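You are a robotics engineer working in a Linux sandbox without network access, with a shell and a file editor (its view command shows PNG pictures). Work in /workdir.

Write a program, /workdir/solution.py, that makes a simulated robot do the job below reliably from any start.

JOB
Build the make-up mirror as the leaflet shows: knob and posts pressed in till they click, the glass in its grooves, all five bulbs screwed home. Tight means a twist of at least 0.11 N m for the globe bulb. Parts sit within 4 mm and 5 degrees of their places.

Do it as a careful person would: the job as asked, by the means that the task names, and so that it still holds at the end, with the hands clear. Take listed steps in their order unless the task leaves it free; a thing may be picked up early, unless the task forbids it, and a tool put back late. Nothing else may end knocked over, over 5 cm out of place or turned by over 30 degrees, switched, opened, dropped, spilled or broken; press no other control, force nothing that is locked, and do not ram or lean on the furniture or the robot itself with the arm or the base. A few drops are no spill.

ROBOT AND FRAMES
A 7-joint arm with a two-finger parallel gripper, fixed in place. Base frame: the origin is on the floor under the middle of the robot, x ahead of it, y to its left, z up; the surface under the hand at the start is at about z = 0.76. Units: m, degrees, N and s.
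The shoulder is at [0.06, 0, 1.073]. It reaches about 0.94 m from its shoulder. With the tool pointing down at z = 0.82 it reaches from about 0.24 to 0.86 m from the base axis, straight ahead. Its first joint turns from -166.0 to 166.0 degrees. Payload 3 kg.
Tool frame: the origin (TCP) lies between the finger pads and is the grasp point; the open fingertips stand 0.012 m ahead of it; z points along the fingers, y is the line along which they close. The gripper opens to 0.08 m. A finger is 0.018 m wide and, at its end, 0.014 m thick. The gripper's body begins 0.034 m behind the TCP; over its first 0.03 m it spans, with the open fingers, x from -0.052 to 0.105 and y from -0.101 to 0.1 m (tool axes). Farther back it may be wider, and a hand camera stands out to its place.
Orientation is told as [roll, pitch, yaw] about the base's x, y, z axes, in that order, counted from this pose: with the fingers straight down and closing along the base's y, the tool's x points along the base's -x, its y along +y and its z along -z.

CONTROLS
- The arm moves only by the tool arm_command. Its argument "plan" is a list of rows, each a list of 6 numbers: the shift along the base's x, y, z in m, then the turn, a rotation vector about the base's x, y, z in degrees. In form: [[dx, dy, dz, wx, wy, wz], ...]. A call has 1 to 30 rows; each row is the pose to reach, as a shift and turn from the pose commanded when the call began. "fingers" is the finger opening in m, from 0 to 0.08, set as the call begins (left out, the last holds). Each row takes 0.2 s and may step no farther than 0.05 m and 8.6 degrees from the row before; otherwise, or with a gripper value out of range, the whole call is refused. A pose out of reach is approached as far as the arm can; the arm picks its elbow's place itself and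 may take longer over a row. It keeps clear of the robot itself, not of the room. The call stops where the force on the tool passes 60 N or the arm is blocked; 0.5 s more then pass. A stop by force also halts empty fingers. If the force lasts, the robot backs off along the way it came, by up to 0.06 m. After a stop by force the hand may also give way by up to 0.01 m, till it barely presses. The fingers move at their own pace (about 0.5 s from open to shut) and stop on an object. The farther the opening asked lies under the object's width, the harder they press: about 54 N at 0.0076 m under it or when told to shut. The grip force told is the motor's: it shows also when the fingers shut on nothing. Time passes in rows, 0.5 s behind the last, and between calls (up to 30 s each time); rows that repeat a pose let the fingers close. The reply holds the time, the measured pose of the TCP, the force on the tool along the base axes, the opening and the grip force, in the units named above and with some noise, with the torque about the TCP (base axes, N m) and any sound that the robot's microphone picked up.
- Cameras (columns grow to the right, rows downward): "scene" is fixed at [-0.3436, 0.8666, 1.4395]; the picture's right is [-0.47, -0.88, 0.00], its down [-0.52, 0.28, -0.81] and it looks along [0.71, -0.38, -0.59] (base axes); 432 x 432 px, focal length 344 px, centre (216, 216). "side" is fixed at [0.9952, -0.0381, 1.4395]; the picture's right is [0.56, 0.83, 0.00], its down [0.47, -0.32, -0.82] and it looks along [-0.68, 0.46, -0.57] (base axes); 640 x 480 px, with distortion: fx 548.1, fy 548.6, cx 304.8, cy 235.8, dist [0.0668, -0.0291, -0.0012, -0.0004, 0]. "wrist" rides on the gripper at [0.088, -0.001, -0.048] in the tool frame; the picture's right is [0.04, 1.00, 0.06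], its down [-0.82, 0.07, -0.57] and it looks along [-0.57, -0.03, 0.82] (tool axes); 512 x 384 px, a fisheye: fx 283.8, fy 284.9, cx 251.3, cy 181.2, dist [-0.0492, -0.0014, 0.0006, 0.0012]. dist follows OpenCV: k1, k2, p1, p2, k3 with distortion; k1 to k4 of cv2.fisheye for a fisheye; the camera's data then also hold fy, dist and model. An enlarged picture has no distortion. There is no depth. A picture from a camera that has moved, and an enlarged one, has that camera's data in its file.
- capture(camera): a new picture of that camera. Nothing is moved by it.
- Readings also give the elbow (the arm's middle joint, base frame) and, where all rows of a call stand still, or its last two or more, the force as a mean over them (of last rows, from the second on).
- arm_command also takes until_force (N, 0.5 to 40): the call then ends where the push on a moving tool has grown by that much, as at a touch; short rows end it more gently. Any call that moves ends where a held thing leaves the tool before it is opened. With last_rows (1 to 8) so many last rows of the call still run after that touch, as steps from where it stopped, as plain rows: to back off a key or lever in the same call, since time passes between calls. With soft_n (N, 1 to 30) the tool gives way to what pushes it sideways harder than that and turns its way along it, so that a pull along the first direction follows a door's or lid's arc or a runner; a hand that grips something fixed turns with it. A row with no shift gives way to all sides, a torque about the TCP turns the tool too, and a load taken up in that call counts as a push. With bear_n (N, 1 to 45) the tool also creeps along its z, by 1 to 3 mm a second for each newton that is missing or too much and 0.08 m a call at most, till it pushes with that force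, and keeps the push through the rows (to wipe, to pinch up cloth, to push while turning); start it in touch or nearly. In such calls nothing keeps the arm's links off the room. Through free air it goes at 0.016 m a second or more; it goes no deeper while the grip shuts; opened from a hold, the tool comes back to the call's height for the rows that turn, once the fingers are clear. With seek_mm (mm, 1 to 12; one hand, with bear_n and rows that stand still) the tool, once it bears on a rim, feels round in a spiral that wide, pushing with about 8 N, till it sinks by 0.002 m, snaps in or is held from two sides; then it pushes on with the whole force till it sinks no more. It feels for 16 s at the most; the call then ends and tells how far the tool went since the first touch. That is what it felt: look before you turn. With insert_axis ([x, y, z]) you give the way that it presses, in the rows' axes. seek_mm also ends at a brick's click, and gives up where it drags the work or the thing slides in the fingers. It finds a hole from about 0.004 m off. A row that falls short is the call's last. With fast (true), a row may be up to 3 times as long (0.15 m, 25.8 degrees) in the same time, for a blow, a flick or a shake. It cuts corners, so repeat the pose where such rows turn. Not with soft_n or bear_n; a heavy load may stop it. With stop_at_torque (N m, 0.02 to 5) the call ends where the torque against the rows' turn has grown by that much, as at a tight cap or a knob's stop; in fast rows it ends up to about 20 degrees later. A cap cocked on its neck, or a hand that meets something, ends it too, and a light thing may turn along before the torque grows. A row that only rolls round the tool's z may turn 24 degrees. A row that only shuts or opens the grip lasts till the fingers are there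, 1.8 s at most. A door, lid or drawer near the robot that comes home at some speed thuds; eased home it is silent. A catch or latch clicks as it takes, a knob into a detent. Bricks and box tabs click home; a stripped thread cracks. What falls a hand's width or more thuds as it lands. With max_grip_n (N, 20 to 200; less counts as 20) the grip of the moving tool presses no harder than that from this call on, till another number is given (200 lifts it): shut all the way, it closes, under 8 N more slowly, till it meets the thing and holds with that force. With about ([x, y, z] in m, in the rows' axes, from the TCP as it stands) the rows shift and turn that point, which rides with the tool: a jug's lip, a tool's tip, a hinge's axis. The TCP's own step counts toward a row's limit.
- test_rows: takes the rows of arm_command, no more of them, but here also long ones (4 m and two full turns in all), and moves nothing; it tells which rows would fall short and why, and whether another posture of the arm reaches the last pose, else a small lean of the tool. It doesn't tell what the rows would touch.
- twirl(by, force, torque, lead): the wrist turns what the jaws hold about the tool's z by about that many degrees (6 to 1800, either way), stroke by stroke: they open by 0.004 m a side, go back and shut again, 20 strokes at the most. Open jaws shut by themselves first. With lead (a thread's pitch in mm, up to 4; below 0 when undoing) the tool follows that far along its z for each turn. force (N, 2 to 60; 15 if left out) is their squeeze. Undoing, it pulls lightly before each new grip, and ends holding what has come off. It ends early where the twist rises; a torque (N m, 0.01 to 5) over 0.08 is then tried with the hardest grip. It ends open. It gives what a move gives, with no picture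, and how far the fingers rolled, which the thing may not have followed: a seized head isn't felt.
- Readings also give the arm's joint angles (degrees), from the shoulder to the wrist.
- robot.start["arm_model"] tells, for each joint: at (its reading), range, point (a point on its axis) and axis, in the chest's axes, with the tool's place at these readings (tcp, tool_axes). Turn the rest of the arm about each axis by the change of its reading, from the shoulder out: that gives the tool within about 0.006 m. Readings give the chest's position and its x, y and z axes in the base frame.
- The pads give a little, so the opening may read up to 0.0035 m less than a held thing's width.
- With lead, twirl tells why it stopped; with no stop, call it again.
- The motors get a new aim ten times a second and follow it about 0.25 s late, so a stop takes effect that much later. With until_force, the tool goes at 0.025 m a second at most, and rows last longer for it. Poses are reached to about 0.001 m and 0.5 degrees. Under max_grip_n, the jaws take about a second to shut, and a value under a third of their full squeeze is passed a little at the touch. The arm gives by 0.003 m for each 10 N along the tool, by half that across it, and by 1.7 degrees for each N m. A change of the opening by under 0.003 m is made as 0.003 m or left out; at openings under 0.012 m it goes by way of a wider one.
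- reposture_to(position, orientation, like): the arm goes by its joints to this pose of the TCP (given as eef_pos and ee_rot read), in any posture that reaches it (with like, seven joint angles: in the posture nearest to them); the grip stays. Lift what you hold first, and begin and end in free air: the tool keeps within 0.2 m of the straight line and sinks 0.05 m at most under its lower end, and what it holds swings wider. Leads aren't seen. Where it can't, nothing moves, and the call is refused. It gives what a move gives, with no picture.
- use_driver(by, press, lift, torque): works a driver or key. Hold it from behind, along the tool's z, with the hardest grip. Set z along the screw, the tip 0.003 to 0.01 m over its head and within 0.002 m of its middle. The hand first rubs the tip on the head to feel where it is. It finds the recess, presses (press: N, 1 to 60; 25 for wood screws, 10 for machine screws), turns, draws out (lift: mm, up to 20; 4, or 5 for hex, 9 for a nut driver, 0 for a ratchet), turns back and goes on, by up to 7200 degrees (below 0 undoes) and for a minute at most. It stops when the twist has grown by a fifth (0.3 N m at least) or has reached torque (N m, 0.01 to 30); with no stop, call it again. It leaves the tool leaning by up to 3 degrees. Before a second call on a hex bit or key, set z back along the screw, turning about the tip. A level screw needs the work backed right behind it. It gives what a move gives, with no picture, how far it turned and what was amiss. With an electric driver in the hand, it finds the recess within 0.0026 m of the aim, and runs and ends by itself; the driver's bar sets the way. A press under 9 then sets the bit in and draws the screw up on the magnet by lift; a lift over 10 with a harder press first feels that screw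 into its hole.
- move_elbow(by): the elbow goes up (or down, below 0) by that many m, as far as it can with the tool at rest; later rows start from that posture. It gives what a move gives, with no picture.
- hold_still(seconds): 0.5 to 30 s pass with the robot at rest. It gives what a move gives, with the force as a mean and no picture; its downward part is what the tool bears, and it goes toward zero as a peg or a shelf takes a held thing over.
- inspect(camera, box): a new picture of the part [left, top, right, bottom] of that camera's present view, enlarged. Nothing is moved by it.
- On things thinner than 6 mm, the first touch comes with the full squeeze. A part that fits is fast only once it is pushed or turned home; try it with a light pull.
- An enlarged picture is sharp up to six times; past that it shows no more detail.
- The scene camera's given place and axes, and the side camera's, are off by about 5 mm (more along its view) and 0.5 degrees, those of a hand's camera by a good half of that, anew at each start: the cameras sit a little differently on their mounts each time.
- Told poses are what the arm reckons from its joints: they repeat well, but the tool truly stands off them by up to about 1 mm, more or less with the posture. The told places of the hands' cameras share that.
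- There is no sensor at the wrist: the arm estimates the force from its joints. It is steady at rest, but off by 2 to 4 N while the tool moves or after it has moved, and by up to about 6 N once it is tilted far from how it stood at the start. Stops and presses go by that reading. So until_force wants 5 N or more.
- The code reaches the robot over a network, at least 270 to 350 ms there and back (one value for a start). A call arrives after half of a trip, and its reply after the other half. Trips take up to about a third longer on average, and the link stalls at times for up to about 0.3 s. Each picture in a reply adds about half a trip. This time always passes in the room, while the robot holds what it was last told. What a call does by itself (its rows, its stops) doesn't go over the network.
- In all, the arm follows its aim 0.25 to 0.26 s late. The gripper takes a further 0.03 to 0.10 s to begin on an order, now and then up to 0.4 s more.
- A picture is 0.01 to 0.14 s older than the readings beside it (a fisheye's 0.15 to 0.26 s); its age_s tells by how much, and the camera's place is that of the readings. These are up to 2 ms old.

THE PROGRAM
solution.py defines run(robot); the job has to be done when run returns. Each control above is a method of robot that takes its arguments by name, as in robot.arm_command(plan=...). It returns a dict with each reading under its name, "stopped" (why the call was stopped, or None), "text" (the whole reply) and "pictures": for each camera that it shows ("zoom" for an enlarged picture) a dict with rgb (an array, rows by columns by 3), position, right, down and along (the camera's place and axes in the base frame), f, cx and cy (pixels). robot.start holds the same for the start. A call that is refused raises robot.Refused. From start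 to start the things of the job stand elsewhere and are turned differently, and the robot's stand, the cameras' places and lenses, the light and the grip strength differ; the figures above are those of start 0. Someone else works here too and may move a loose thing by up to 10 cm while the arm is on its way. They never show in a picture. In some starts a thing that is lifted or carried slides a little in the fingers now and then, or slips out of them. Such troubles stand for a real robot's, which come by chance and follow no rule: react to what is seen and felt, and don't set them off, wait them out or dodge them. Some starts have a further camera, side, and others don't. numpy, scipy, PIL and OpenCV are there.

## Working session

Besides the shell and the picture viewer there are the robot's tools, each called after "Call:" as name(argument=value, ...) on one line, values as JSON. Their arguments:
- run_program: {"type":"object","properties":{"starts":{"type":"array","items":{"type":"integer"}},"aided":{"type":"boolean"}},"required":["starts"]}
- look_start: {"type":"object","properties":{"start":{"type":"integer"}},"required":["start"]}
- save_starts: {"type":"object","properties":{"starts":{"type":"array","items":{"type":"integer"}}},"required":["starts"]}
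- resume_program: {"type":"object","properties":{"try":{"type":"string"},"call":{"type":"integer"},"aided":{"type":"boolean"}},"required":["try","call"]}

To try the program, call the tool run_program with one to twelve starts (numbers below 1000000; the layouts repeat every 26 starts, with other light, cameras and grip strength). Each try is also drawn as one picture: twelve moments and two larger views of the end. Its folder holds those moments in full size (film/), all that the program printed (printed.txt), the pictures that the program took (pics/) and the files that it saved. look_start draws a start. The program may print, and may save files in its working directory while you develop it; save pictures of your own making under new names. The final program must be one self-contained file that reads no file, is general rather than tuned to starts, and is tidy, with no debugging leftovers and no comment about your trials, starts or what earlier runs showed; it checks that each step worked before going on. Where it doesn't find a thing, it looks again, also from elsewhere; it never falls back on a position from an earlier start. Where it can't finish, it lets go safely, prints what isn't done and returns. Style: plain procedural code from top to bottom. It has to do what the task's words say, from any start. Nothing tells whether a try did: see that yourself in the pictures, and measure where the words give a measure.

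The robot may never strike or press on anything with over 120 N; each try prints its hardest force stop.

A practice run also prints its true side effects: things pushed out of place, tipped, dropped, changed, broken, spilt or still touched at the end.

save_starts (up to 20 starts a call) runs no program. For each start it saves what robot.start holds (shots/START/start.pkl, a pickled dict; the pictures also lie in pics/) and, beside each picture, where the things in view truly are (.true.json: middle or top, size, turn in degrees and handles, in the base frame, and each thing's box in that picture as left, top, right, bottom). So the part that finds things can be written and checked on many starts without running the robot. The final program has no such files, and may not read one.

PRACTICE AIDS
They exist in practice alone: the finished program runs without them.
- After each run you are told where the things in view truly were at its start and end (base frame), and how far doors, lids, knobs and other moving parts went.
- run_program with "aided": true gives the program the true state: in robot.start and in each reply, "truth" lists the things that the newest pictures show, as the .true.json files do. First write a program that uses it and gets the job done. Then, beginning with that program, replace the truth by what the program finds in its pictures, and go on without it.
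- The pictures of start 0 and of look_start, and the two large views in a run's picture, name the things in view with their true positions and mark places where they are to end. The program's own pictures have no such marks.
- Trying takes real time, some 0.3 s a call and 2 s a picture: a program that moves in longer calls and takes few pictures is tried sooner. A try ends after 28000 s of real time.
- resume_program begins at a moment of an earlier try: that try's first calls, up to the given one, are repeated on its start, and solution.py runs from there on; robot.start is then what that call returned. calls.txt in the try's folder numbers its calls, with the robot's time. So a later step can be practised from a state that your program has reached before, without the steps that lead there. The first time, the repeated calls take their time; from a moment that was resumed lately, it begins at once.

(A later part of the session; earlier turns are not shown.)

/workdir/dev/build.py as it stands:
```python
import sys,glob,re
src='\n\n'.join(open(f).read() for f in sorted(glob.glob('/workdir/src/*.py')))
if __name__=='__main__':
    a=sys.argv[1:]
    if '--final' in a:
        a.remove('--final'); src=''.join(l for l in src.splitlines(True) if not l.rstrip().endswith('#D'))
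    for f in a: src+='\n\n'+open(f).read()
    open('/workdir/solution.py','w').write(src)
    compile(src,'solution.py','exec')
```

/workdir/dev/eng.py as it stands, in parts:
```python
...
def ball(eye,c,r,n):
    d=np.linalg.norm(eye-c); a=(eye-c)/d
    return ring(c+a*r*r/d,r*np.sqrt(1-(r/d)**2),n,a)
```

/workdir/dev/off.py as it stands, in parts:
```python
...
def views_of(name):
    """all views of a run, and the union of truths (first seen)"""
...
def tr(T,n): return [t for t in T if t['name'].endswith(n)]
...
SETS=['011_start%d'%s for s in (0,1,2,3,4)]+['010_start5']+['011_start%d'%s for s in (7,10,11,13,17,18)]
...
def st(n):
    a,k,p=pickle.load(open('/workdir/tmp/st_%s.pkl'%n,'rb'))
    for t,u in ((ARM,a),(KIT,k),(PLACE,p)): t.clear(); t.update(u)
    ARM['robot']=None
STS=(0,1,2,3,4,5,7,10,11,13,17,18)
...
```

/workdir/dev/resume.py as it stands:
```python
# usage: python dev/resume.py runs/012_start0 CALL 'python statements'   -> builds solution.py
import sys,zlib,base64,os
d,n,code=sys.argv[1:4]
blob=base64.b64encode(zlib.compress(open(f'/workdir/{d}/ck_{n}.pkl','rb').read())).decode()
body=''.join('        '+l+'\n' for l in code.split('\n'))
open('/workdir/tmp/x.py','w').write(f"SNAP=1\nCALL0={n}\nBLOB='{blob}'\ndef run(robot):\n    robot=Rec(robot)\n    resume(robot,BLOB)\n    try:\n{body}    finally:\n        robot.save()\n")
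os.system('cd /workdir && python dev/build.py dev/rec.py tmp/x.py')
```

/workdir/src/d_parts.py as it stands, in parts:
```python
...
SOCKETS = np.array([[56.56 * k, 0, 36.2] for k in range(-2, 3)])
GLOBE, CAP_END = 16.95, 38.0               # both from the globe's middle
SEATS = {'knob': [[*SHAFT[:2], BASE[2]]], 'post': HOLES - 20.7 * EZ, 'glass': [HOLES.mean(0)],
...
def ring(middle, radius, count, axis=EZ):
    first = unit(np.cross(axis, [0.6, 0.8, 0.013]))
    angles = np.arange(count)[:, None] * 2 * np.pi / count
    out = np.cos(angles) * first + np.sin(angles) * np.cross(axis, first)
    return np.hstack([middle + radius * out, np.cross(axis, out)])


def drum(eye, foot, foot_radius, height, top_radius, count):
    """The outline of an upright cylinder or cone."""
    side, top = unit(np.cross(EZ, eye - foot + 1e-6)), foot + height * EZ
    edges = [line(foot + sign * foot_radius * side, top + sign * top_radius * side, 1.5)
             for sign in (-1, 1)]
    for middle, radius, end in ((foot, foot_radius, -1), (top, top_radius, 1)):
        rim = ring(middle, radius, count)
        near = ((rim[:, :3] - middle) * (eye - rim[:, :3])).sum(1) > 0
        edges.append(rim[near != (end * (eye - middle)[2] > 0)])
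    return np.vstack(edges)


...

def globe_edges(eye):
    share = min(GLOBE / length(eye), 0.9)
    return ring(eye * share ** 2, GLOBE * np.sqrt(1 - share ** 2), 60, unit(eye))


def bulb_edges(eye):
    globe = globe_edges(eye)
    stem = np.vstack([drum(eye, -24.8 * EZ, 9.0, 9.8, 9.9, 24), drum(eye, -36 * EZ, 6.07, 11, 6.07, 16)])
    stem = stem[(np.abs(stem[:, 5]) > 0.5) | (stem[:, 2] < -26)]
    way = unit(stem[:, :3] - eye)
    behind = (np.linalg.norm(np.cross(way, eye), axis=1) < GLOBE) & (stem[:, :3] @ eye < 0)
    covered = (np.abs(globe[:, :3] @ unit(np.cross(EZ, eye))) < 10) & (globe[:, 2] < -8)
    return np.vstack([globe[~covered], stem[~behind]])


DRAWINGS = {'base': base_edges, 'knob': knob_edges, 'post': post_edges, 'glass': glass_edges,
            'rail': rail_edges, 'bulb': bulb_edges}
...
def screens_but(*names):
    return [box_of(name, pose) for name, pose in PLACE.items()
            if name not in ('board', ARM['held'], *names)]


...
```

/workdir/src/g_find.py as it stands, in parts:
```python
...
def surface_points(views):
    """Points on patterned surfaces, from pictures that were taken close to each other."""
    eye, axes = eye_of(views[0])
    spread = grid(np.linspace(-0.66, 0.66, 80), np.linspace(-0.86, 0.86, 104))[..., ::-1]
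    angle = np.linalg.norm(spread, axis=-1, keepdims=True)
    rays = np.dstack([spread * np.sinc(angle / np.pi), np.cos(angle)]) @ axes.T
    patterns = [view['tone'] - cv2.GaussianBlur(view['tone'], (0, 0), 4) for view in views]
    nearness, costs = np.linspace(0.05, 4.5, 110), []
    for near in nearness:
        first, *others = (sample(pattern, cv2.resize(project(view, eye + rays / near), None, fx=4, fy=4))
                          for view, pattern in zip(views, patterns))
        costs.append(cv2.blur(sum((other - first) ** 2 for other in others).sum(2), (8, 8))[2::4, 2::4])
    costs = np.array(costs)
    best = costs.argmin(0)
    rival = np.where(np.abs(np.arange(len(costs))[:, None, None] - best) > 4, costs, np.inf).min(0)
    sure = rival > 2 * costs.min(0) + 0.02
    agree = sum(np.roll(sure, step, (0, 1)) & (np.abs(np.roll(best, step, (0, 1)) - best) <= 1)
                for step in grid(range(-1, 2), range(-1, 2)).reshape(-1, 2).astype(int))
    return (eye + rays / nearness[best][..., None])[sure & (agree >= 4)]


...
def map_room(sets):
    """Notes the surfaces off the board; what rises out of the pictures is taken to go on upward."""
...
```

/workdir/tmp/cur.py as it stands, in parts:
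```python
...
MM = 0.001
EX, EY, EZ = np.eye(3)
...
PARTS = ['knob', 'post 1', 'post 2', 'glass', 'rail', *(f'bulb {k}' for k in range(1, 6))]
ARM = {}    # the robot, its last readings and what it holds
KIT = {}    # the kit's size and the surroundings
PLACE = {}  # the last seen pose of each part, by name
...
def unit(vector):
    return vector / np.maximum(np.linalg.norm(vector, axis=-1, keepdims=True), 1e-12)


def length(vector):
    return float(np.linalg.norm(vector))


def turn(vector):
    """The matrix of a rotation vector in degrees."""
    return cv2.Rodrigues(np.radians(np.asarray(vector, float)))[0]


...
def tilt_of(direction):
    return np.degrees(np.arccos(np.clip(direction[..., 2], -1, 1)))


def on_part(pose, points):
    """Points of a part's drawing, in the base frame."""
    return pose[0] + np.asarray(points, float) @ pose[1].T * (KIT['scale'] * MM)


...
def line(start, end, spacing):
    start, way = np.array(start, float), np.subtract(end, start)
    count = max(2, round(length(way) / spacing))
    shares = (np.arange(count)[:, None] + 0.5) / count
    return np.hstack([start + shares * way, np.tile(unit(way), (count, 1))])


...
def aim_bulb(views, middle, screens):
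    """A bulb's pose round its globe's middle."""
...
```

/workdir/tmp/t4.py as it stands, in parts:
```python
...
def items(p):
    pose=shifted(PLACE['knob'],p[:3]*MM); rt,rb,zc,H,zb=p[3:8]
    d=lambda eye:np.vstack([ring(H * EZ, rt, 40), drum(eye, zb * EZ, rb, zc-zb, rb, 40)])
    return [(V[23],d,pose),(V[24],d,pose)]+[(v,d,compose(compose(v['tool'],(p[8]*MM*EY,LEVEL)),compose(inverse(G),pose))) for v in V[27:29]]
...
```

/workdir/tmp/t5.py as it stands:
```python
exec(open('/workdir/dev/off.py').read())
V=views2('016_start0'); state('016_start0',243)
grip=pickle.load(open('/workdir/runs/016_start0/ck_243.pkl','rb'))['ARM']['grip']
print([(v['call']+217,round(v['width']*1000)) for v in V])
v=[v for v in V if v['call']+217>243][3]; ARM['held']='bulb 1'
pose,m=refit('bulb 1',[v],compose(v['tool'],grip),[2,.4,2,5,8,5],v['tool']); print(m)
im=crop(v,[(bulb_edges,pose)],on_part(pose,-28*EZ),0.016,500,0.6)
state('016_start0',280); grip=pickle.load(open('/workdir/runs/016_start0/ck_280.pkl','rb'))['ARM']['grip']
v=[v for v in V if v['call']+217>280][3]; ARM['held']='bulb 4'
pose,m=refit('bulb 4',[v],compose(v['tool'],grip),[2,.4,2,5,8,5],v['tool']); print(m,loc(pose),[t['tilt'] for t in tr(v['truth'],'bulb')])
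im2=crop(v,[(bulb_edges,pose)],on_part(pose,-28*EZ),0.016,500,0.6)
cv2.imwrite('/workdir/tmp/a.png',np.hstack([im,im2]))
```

Call:
resume_program(try="016_start0", call=262, aided=true)

```text
start 0: the program ran to its end; ended at 592 s after 25 calls; force stops 0; side effects: the hand isn't clear of mir bulb2; picture: runs/017_start0/film.png
truly, at the start (base frame, m): mirror base middle [0.34, 0.526, 0.786], turned -47.0 degrees; mirror glass middle [0.101, 0.667, 0.826], turned 51.0 degrees; bulb rail middle [0.412, 0.242, 0.784], turned -47.0 degrees; dimmer knob middle [0.164, 0.441, 0.775], turned 81.0 degrees; grooved post middle [0.243, 0.675, 0.843], turned -41.0 degrees; grooved post middle [0.483, 0.421, 0.843], turned 133.0 degrees; globe bulb middle [0.532, 0.252, 0.796], turned 168.0 degrees; globe bulb middle [0.559, 0.185, 0.776], turned 77.0 degrees; globe bulb middle [0.237, 0.359, 0.779], turned -91.0 degrees; globe bulb middle [0.556, 0.329, 0.779], turned 99.0 degrees; globe bulb middle [0.557, 0.414, 0.779], turned 153.0 degrees; face wash tube cap middle [0.692, 0.23, 0.792], turned 132.0 degrees; teal work board middle [0.305, 0.493, 0.774], turned -47.0 degrees; face wash tube middle [0.753, 0.284, 0.776], turned 132.0 degrees
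truly, at the end (base frame, m): mirror base middle [0.198, 0.529, 0.786], turned -124.0 degrees; mirror glass middle [0.215, 0.517, 0.854], turned -124.0 degrees; bulb rail middle [0.215, 0.518, 0.935], turned 56.0 degrees; dimmer knob middle [0.172, 0.546, 0.803], turned 19.0 degrees; grooved post middle [0.265, 0.592, 0.851], turned -124.0 degrees; grooved post middle [0.165, 0.443, 0.851], turned 57.0 degrees; globe bulb middle [0.532, 0.252, 0.796], turned 168.0 degrees; globe bulb middle [0.559, 0.185, 0.776], turned 76.0 degrees; globe bulb middle [0.278, 0.612, 0.967], turned 55.0 degrees; globe bulb middle [0.556, 0.329, 0.779], turned 99.0 degrees; globe bulb middle [0.557, 0.414, 0.779], turned 153.0 degrees; teal work board middle [0.305, 0.493, 0.774], turned -47.0 degrees; make-up mirror leaflet middle [0.515, 0.798, 1.053], turned -58.0 degrees; upper vanity chest drawer middle [0.519, 0.8, 0.865], slid to 0.0 (shut 0.0, open 0.15); lower vanity chest drawer middle [0.519, 0.8, 0.794], slid to 0.0 (shut 0.0, open 0.15); hand cream tube middle [0.56, 0.731, 0.79], turned 32.0 degrees
truly, parts that move: upper vanity chest drawer slides from 0 (shut) to 150 (open) mm: 0 at the start, 0 to 0 on the way, 0 at the end; lower vanity chest drawer slides from 0 (shut) to 150 (open) mm: 0 at the start, 0 to 0 on the way, 0 at the end; swing mirror turns from -15 (shut) to 18 (open) degrees: 0 at the start, 0 to 0 on the way, 0 at the end
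resumed; pose off [ 0.  -0.1 -0.3]
[('base', [0.338, 0.524, 0.786], -48.0), ('rail', [0.353, 0.539, 0.935], 132.0), ('bulb', [0.277, 0.623, 0.967], 132.0)]
open [0.4, 0.1, 88.2] [0.08, 0.36, 0.07] [1.9, -0.4, 0.4] 0.0508 
shut [0.5, 0.1, 88.5] [0.04, 0.43, 0.09] [2.1, -0.1, 0.5] 0.0324 
0 [0.5, 0.1, 87.7] [0.08, 0.29, 0.21] [2.5, 0.1, 0.3] 0.0324 
1 [0.5, 0.1, 86.8] [0.04, 0.29, 0.18] [2.3, 0.1, 0.5] 0.0324 
2 [0.3, 0.0, 85.9] [0.04, 0.1, 0.35] [3.9, -0.7, 0.3] 0.0324 
3 [0.2, 0.0, 85.0] [0.0, 0.07, 0.35] [2.5, 0.4, 0.3] 0.0324 
4 [0.2, 0.0, 83.8] [-0.02, 0.17, 0.07] [3.2, -0.8, 0.6] 0.0324 
5 [0.0, -0.1, 83.1] [0.05, 0.22, 0.26] [2.3, 1.0, 0.3] 0.0324 
[('base', [0.333, 0.522, 0.786], -51.0), ('rail', [0.348, 0.535, 0.935], 129.0), ('bulb', [0.277, 0.623, 0.967], 127.0)]
open [0.5, -0.3, 82.6] [0.05, 0.22, -0.09] [0.7, 0.0, 0.4] 0.0444 
0.25 566.7 9.0 2 the twist at the wrist rose to the torque asked for None
[('base', [0.32, 0.516, 0.786], -58.0), ('rail', [0.338, 0.527, 0.935], 122.0), ('bulb', [0.278, 0.624, 0.967], 122.0)]
0.35 581.2 9.0 2 the twist at the wrist rose to the torque asked for None
[('base', [0.301, 0.51, 0.786], -69.0), ('rail', [0.321, 0.518, 0.935], 111.0), ('bulb', [0.28, 0.624, 0.967], 113.0)]
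0.5 591.1 90.0 2 None None
[('base', [0.198, 0.529, 0.786], -124.0), ('rail', [0.215, 0.518, 0.935], 56.0), ('bulb', [0.278, 0.612, 0.967], 55.0)]
```

View /workdir/tmp/a.png

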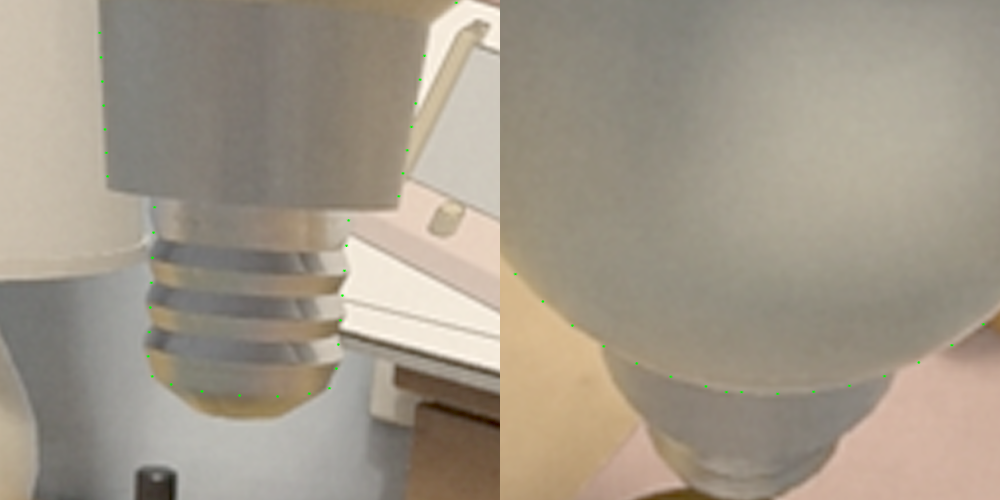

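```bash
cd /workdir
python dev/resume.py runs/016_start0 261 "def rd(tag):
    r=robot.hold_still(seconds=0.5); note(r); print(tag,r['ee_rot'][2],r['ft_torque'][2],r['ft_force'][2],ARM['heard'],end=' | ')
def tru():
    r=robot.capture(camera='wrist'); print([(t['name'][-4:],t['centre'],t['yaw']) for t in r['truth'] if t['name'][-4:] in ('rail') or ('bulb' in t['name'] and t['centre'][2]>.9)])
tru()
r=robot.twirl(by=1200,force=12,torque=0.06,lead=2.8); note(r); print(r['time_s'],r['fingers rolled'],r['strokes'],r['stopped'],r.get('heard'),r['width'],r['eef_pos']); tru()
rd('open'); set_fingers(0,40); rd('shut')
r=robot.arm_command(plan=[[0,0,0,0,0,-0.4*k] for k in range(1,31)],stop_at_torque=0.18); note(r); print(r['ee_rot'],r['ft_torque'],r['stopped']); tru(); rd('after')
press(25); rd('pressed')
for k in range(22):
    follow([spun(ARM['aim'],-1.0)]); rd(k)
    if ARM['heard']: break
    if k==0: follow([shifted(ARM['aim'],-0.012*EZ)]*3)
tru()"
```

```text
(no output)
```

Call:
resume_program(try="016_start0", call=261, aided=true)

```text
start 0: the program ran to its end; ended at 623 s after 63 calls; force stops 0; side effects: mir bulb2 is still touched; picture: runs/018_start0/film.png
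truly, at the start (base frame, m): mirror base middle [0.34, 0.526, 0.786], turned -47.0 degrees; mirror glass middle [0.101, 0.667, 0.826], turned 51.0 degrees; bulb rail middle [0.412, 0.242, 0.784], turned -47.0 degrees; dimmer knob middle [0.164, 0.441, 0.775], turned 81.0 degrees; grooved post middle [0.243, 0.675, 0.843], turned -41.0 degrees; grooved post middle [0.483, 0.421, 0.843], turned 133.0 degrees; globe bulb middle [0.532, 0.252, 0.796], turned 168.0 degrees; globe bulb middle [0.559, 0.185, 0.776], turned 77.0 degrees; globe bulb middle [0.237, 0.359, 0.779], turned -91.0 degrees; globe bulb middle [0.556, 0.329, 0.779], turned 99.0 degrees; globe bulb middle [0.557, 0.414, 0.779], turned 153.0 degrees; face wash tube cap middle [0.692, 0.23, 0.792], turned 132.0 degrees; teal work board middle [0.305, 0.493, 0.774], turned -47.0 degrees; face wash tube middle [0.753, 0.284, 0.776], turned 132.0 degrees
truly, at the end (base frame, m): mirror base middle [0.332, 0.519, 0.786], turned -52.0 degrees; mirror glass middle [0.349, 0.532, 0.854], turned -52.0 degrees; bulb rail middle [0.345, 0.532, 0.944], turned 126.0 degrees; dimmer knob middle [0.309, 0.501, 0.803], turned 91.0 degrees; grooved post middle [0.294, 0.603, 0.851], turned -52.0 degrees; grooved post middle [0.404, 0.461, 0.851], turned 128.0 degrees; globe bulb middle [0.532, 0.252, 0.796], turned 168.0 degrees; globe bulb middle [0.559, 0.185, 0.776], turned 72.0 degrees; globe bulb middle [0.277, 0.625, 0.965], turned 124.0 degrees; globe bulb middle [0.556, 0.329, 0.779], turned 99.0 degrees; globe bulb middle [0.557, 0.413, 0.779], turned 153.0 degrees; teal work board middle [0.305, 0.493, 0.774], turned -47.0 degrees; make-up mirror leaflet middle [0.515, 0.798, 1.053], turned -58.0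 degrees; upper vanity chest drawer middle [0.519, 0.8, 0.865], slid to 0.0 (shut 0.0, open 0.15); lower vanity chest drawer middle [0.519, 0.8, 0.794], slid to 0.0 (shut 0.0, open 0.15); hand cream tube middle [0.56, 0.731, 0.79], turned 32.0 degrees
truly, parts that move: upper vanity chest drawer slides from 0 (shut) to 150 (open) mm: 0 at the start, 0 to 0 on the way, 0 at the end; lower vanity chest drawer slides from 0 (shut) to 150 (open) mm: 0 at the start, 0 to 0 on the way, 0 at the end; swing mirror turns from -15 (shut) to 18 (open) degrees: 0 at the start, 0 to 0 on the way, 0 at the end
resumed; pose off [ 0.  -0.1 -0.3]
[('rail', [0.355, 0.54, 0.935], 133.0), ('bulb', [0.277, 0.622, 0.973], -98.0)]
539.0 826.0 7 the twist at the wrist rose to the torque asked for None 0.0508 [0.276, 0.6206, 0.9827]
[('rail', [0.355, 0.54, 0.935], 134.0), ('bulb', [0.276, 0.622, 0.967], 150.0)]
open 113.3 -0.03 0.7  | shut 113.3 -0.04 0.6  | [-0.6, 0.4, 105.7] [0.28, 0.36, 0.04] stopped in row 21: the torque grew by the amount asked; the commanded pose is now the measured one
[('rail', [0.354, 0.54, 0.935], 133.0), ('bulb', [0.276, 0.622, 0.967], 142.0)]
after 105.7 0.05 0.5  |    pressed [-0.1  0.8 -0.5] [-1.9  0.6 29.5] 
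pressed 105.9 -0.09 6.5  | 0 105.0 0.07 6.8  | 1 103.9 -0.01 24.6  | 2 103.1 -0.04 24.8  | 3 102.4 0.04 24.7  | 4 101.1 -0.01 24.9  | 5 100.4 -0.01 23.9  | 6 99.3 -0.01 24.6  | 7 98.4 0.06 24.0  | 8 97.2 0.15 23.6  | 9 96.4 0.11 23.6  | 10 95.3 0.01 23.5  | 11 94.1 -0.04 23.9  | 12 93.4 -0.04 24.2  | 13 92.7 0.3 24.3  | 14 91.8 0.58 24.1  | 15 91.0 0.67 22.1  | 16 90.0 0.7 21.7  | 17 89.0 0.65 21.4  | 18 87.9 0.56 21.6  | 19 87.0 0.6 21.2  | 20 85.9 0.55 20.6  | 21 84.9 0.58 21.3  | [('rail', [0.345, 0.532, 0.944], 126.0), ('bulb', [0.277, 0.625, 0.965], 124.0)]
```

```bash
cd /workdir
python - <<'E'
p='/workdir/src/d_parts.py'; s=open(p).read()
old=s[s.index("def globe_edges"):s.index("DRAWINGS =")]
new='''def globe_edges(eye):
    return ball(eye, 0 * EZ, GLOBE, 60)


def bulb_edges(eye):
    globe, tip = globe_edges(eye), ball(eye, -32.2 * EZ, 6.07, 32)
    neck, cap = drum(eye, -24.8 * EZ, 9.0, 10.5, 9.96, 36), drum(eye, -33 * EZ, 6.0, 8, 6.0, 4)
    bare = cap[:, 2] < -24.8 - 6.7 * eye[2] / length(eye[:2])
    stem = np.vstack([neck[neck[:, 2] < -14.5], cap[bare & (cap[:, 5] > 0.5)], tip[tip[:, 2] < -32.2]])
    way = unit(stem[:, :3] - eye)
    behind = (np.linalg.norm(np.cross(way, eye), axis=1) < GLOBE + 0.3) & (stem[:, :3] @ eye < 0)
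    covered = (np.abs(globe[:, :3] @ unit(np.cross(EZ, eye))) < 10) & (globe[:, 2] < -11)
    return np.vstack([globe[~covered], stem[~behind]])


'''
s=s.replace(old,new)
s=s.replace("def drum(",'''def ball(eye, middle, radius, count):
    share = min(radius / length(eye - middle), 0.9)
    return ring(middle + (eye - middle) * share ** 2, radius * np.sqrt(1 - share ** 2), count,
                unit(eye - middle))


def drum(''').replace("GLOBE, CAP_END = 16.95, 38.0               # both from the globe's middle","GLOBE = 16.95                              # its radius; a bulb is drawn round its middle")
open(p,'w').write(s)
E
python tmp/t5.py | tail -2
cat > tmp/t9.py <<'E'
exec(open('/workdir/dev/off.py').read())
for n in STS:
    V,T=views_of([s for s in SETS if s.endswith('start%d'%n)][0]); st(n); W=V[0:12:3]+V[12:17]; o=[]
    for b in PARTS[5:]:
        p=PLACE[b]=aim_bulb(W,PLACE[b][0],screens_but(*PARTS[5:]))
        t=min(tr(T,'bulb'),key=lambda t:length(t['centre']-p[0]))
        o.append('%.0f/%d %.1f'%(tilt_of(p[1][:,2]),t['tilt'],length(on_part(p,-10.5*EZ)-t['centre'])*1000))
    print(n,' | '.join(o))
    pickle.dump(({k:v for k,v in ARM.items() if k!='robot'},KIT,PLACE),open('/workdir/tmp/st_%s.pkl'%n,'wb'))
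E
python tmp/t9.py
```

```text
0.9016471920468709
0.8674264403842781 (-55.2 19.6 240.9 | 1.4 -4.7 105.4) [6, 82, 0, 72, 72]
0 68/70 1.4 | 1/0 2.1 | 69/72 2.0 | 71/72 1.8 | 82/82 2.3
1 1/0 0.7 | 69/72 1.8 | 75/84 2.9 | 69/72 1.7 | 69/72 2.1
2 70/72 0.6 | 3/0 0.7 | 90/90 0.7 | 71/72 0.7 | 68/72 0.7
3 71/72 2.3 | 71/72 2.3 | 4/0 1.9 | 60/61 2.4 | 60/61 1.8
4 70/72 1.4 | 67/72 2.1 | 70/72 1.3 | 75/72 3.2 | 73/72 2.5
5 70/72 0.6 | 69/72 1.1 | 71/72 0.2 | 67/72 1.0 | 65/72 1.3
7 1/0 0.9 | 70/72 0.8 | 1/0 1.0 | 96/101 1.5 | 68/72 0.8
10 2/0 1.2 | 69/72 1.2 | 84/84 0.9 | 68/72 1.6 | 73/72 1.3
11 2/0 1.5 | 70/72 1.0 | 69/72 0.7 | 65/72 2.2 | 71/72 2.0
13 70/72 0.4 | 2/0 0.6 | 67/72 0.6 | 69/72 0.7 | 84/82 1.7
17 1/0 1.2 | 1/0 0.9 | 73/72 1.7 | 67/81 2.6 | 70/72 0.4
18 69/72 0.8 | 71/71 1.3 | 67/70 1.3 | 74/72 1.6 | 69/72 1.5
```

```bash
cd /workdir && cp -r src bak/src_2 && python - <<'E'
p='/workdir/src/g_find.py'; s=open(p).read()
s=s.replace("""    sure = rival > 2 * costs.min(0) + 0.02
""","""    contrast = cv2.blur(sum(slope ** 2 for slope in np.gradient(first, axis=(0, 1))).sum(2), (4, 4))[2::4, 2::4]
    sure = (rival > 2 * costs.min(0) + 0.02) & (contrast > 0.2 * ndimage.maximum_filter(contrast, 5))
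""").replace("(agree >= 4)","(agree >= 3)")
open(p,'w').write(s)
E
cat > tmp/t8.py <<'E'
exec(open('/workdir/dev/off.py').read())
ims=[];tops=[]
for n in (3,5,11,4):
    V,T=views_of([s for s in SETS if s.endswith('start%d'%n)][0]); st(n)
    L=tr(T,'leaflet')[0]; B=(np.r_[L['centre'][:2],PLACE['base'][0][2]],turn(L['yaw']*EZ))
    im=np.full((380,380,3),255,np.uint8); tp=im.copy(); k=1.2
    for j,col in enumerate(((255,0,0),(0,160,0),(0,0,0),(0,0,255))):
        map_room([V[3*j:3*j+3]]); P=(KIT['room']-B[0])@B[1]/MM
        for p in P[np.abs(P[:,0])<220]: cv2.circle(im,(int((p[1]+220)*k),int(360-p[2]*k)),1,col,-1)
        for p in P[P[:,2]<200]: cv2.circle(tp,(int((p[0]+300)*.4),int(100-p[1]*.4)),1,col,-1)
    cv2.line(im,(int(124*k),int(360-155*k)),(int((124+150)*k),int(360-420*k)),(0,200,255),2); cv2.line(im,(int(146*k),360),(int(146*k),200),(0,200,255),2)
    ims.append(im); tops.append(tp[:330])
cv2.imwrite('/workdir/tmp/a.png',np.vstack([np.hstack(ims),np.hstack(tops)]))
E
python tmp/t8.py
```

```text
(no output)
```

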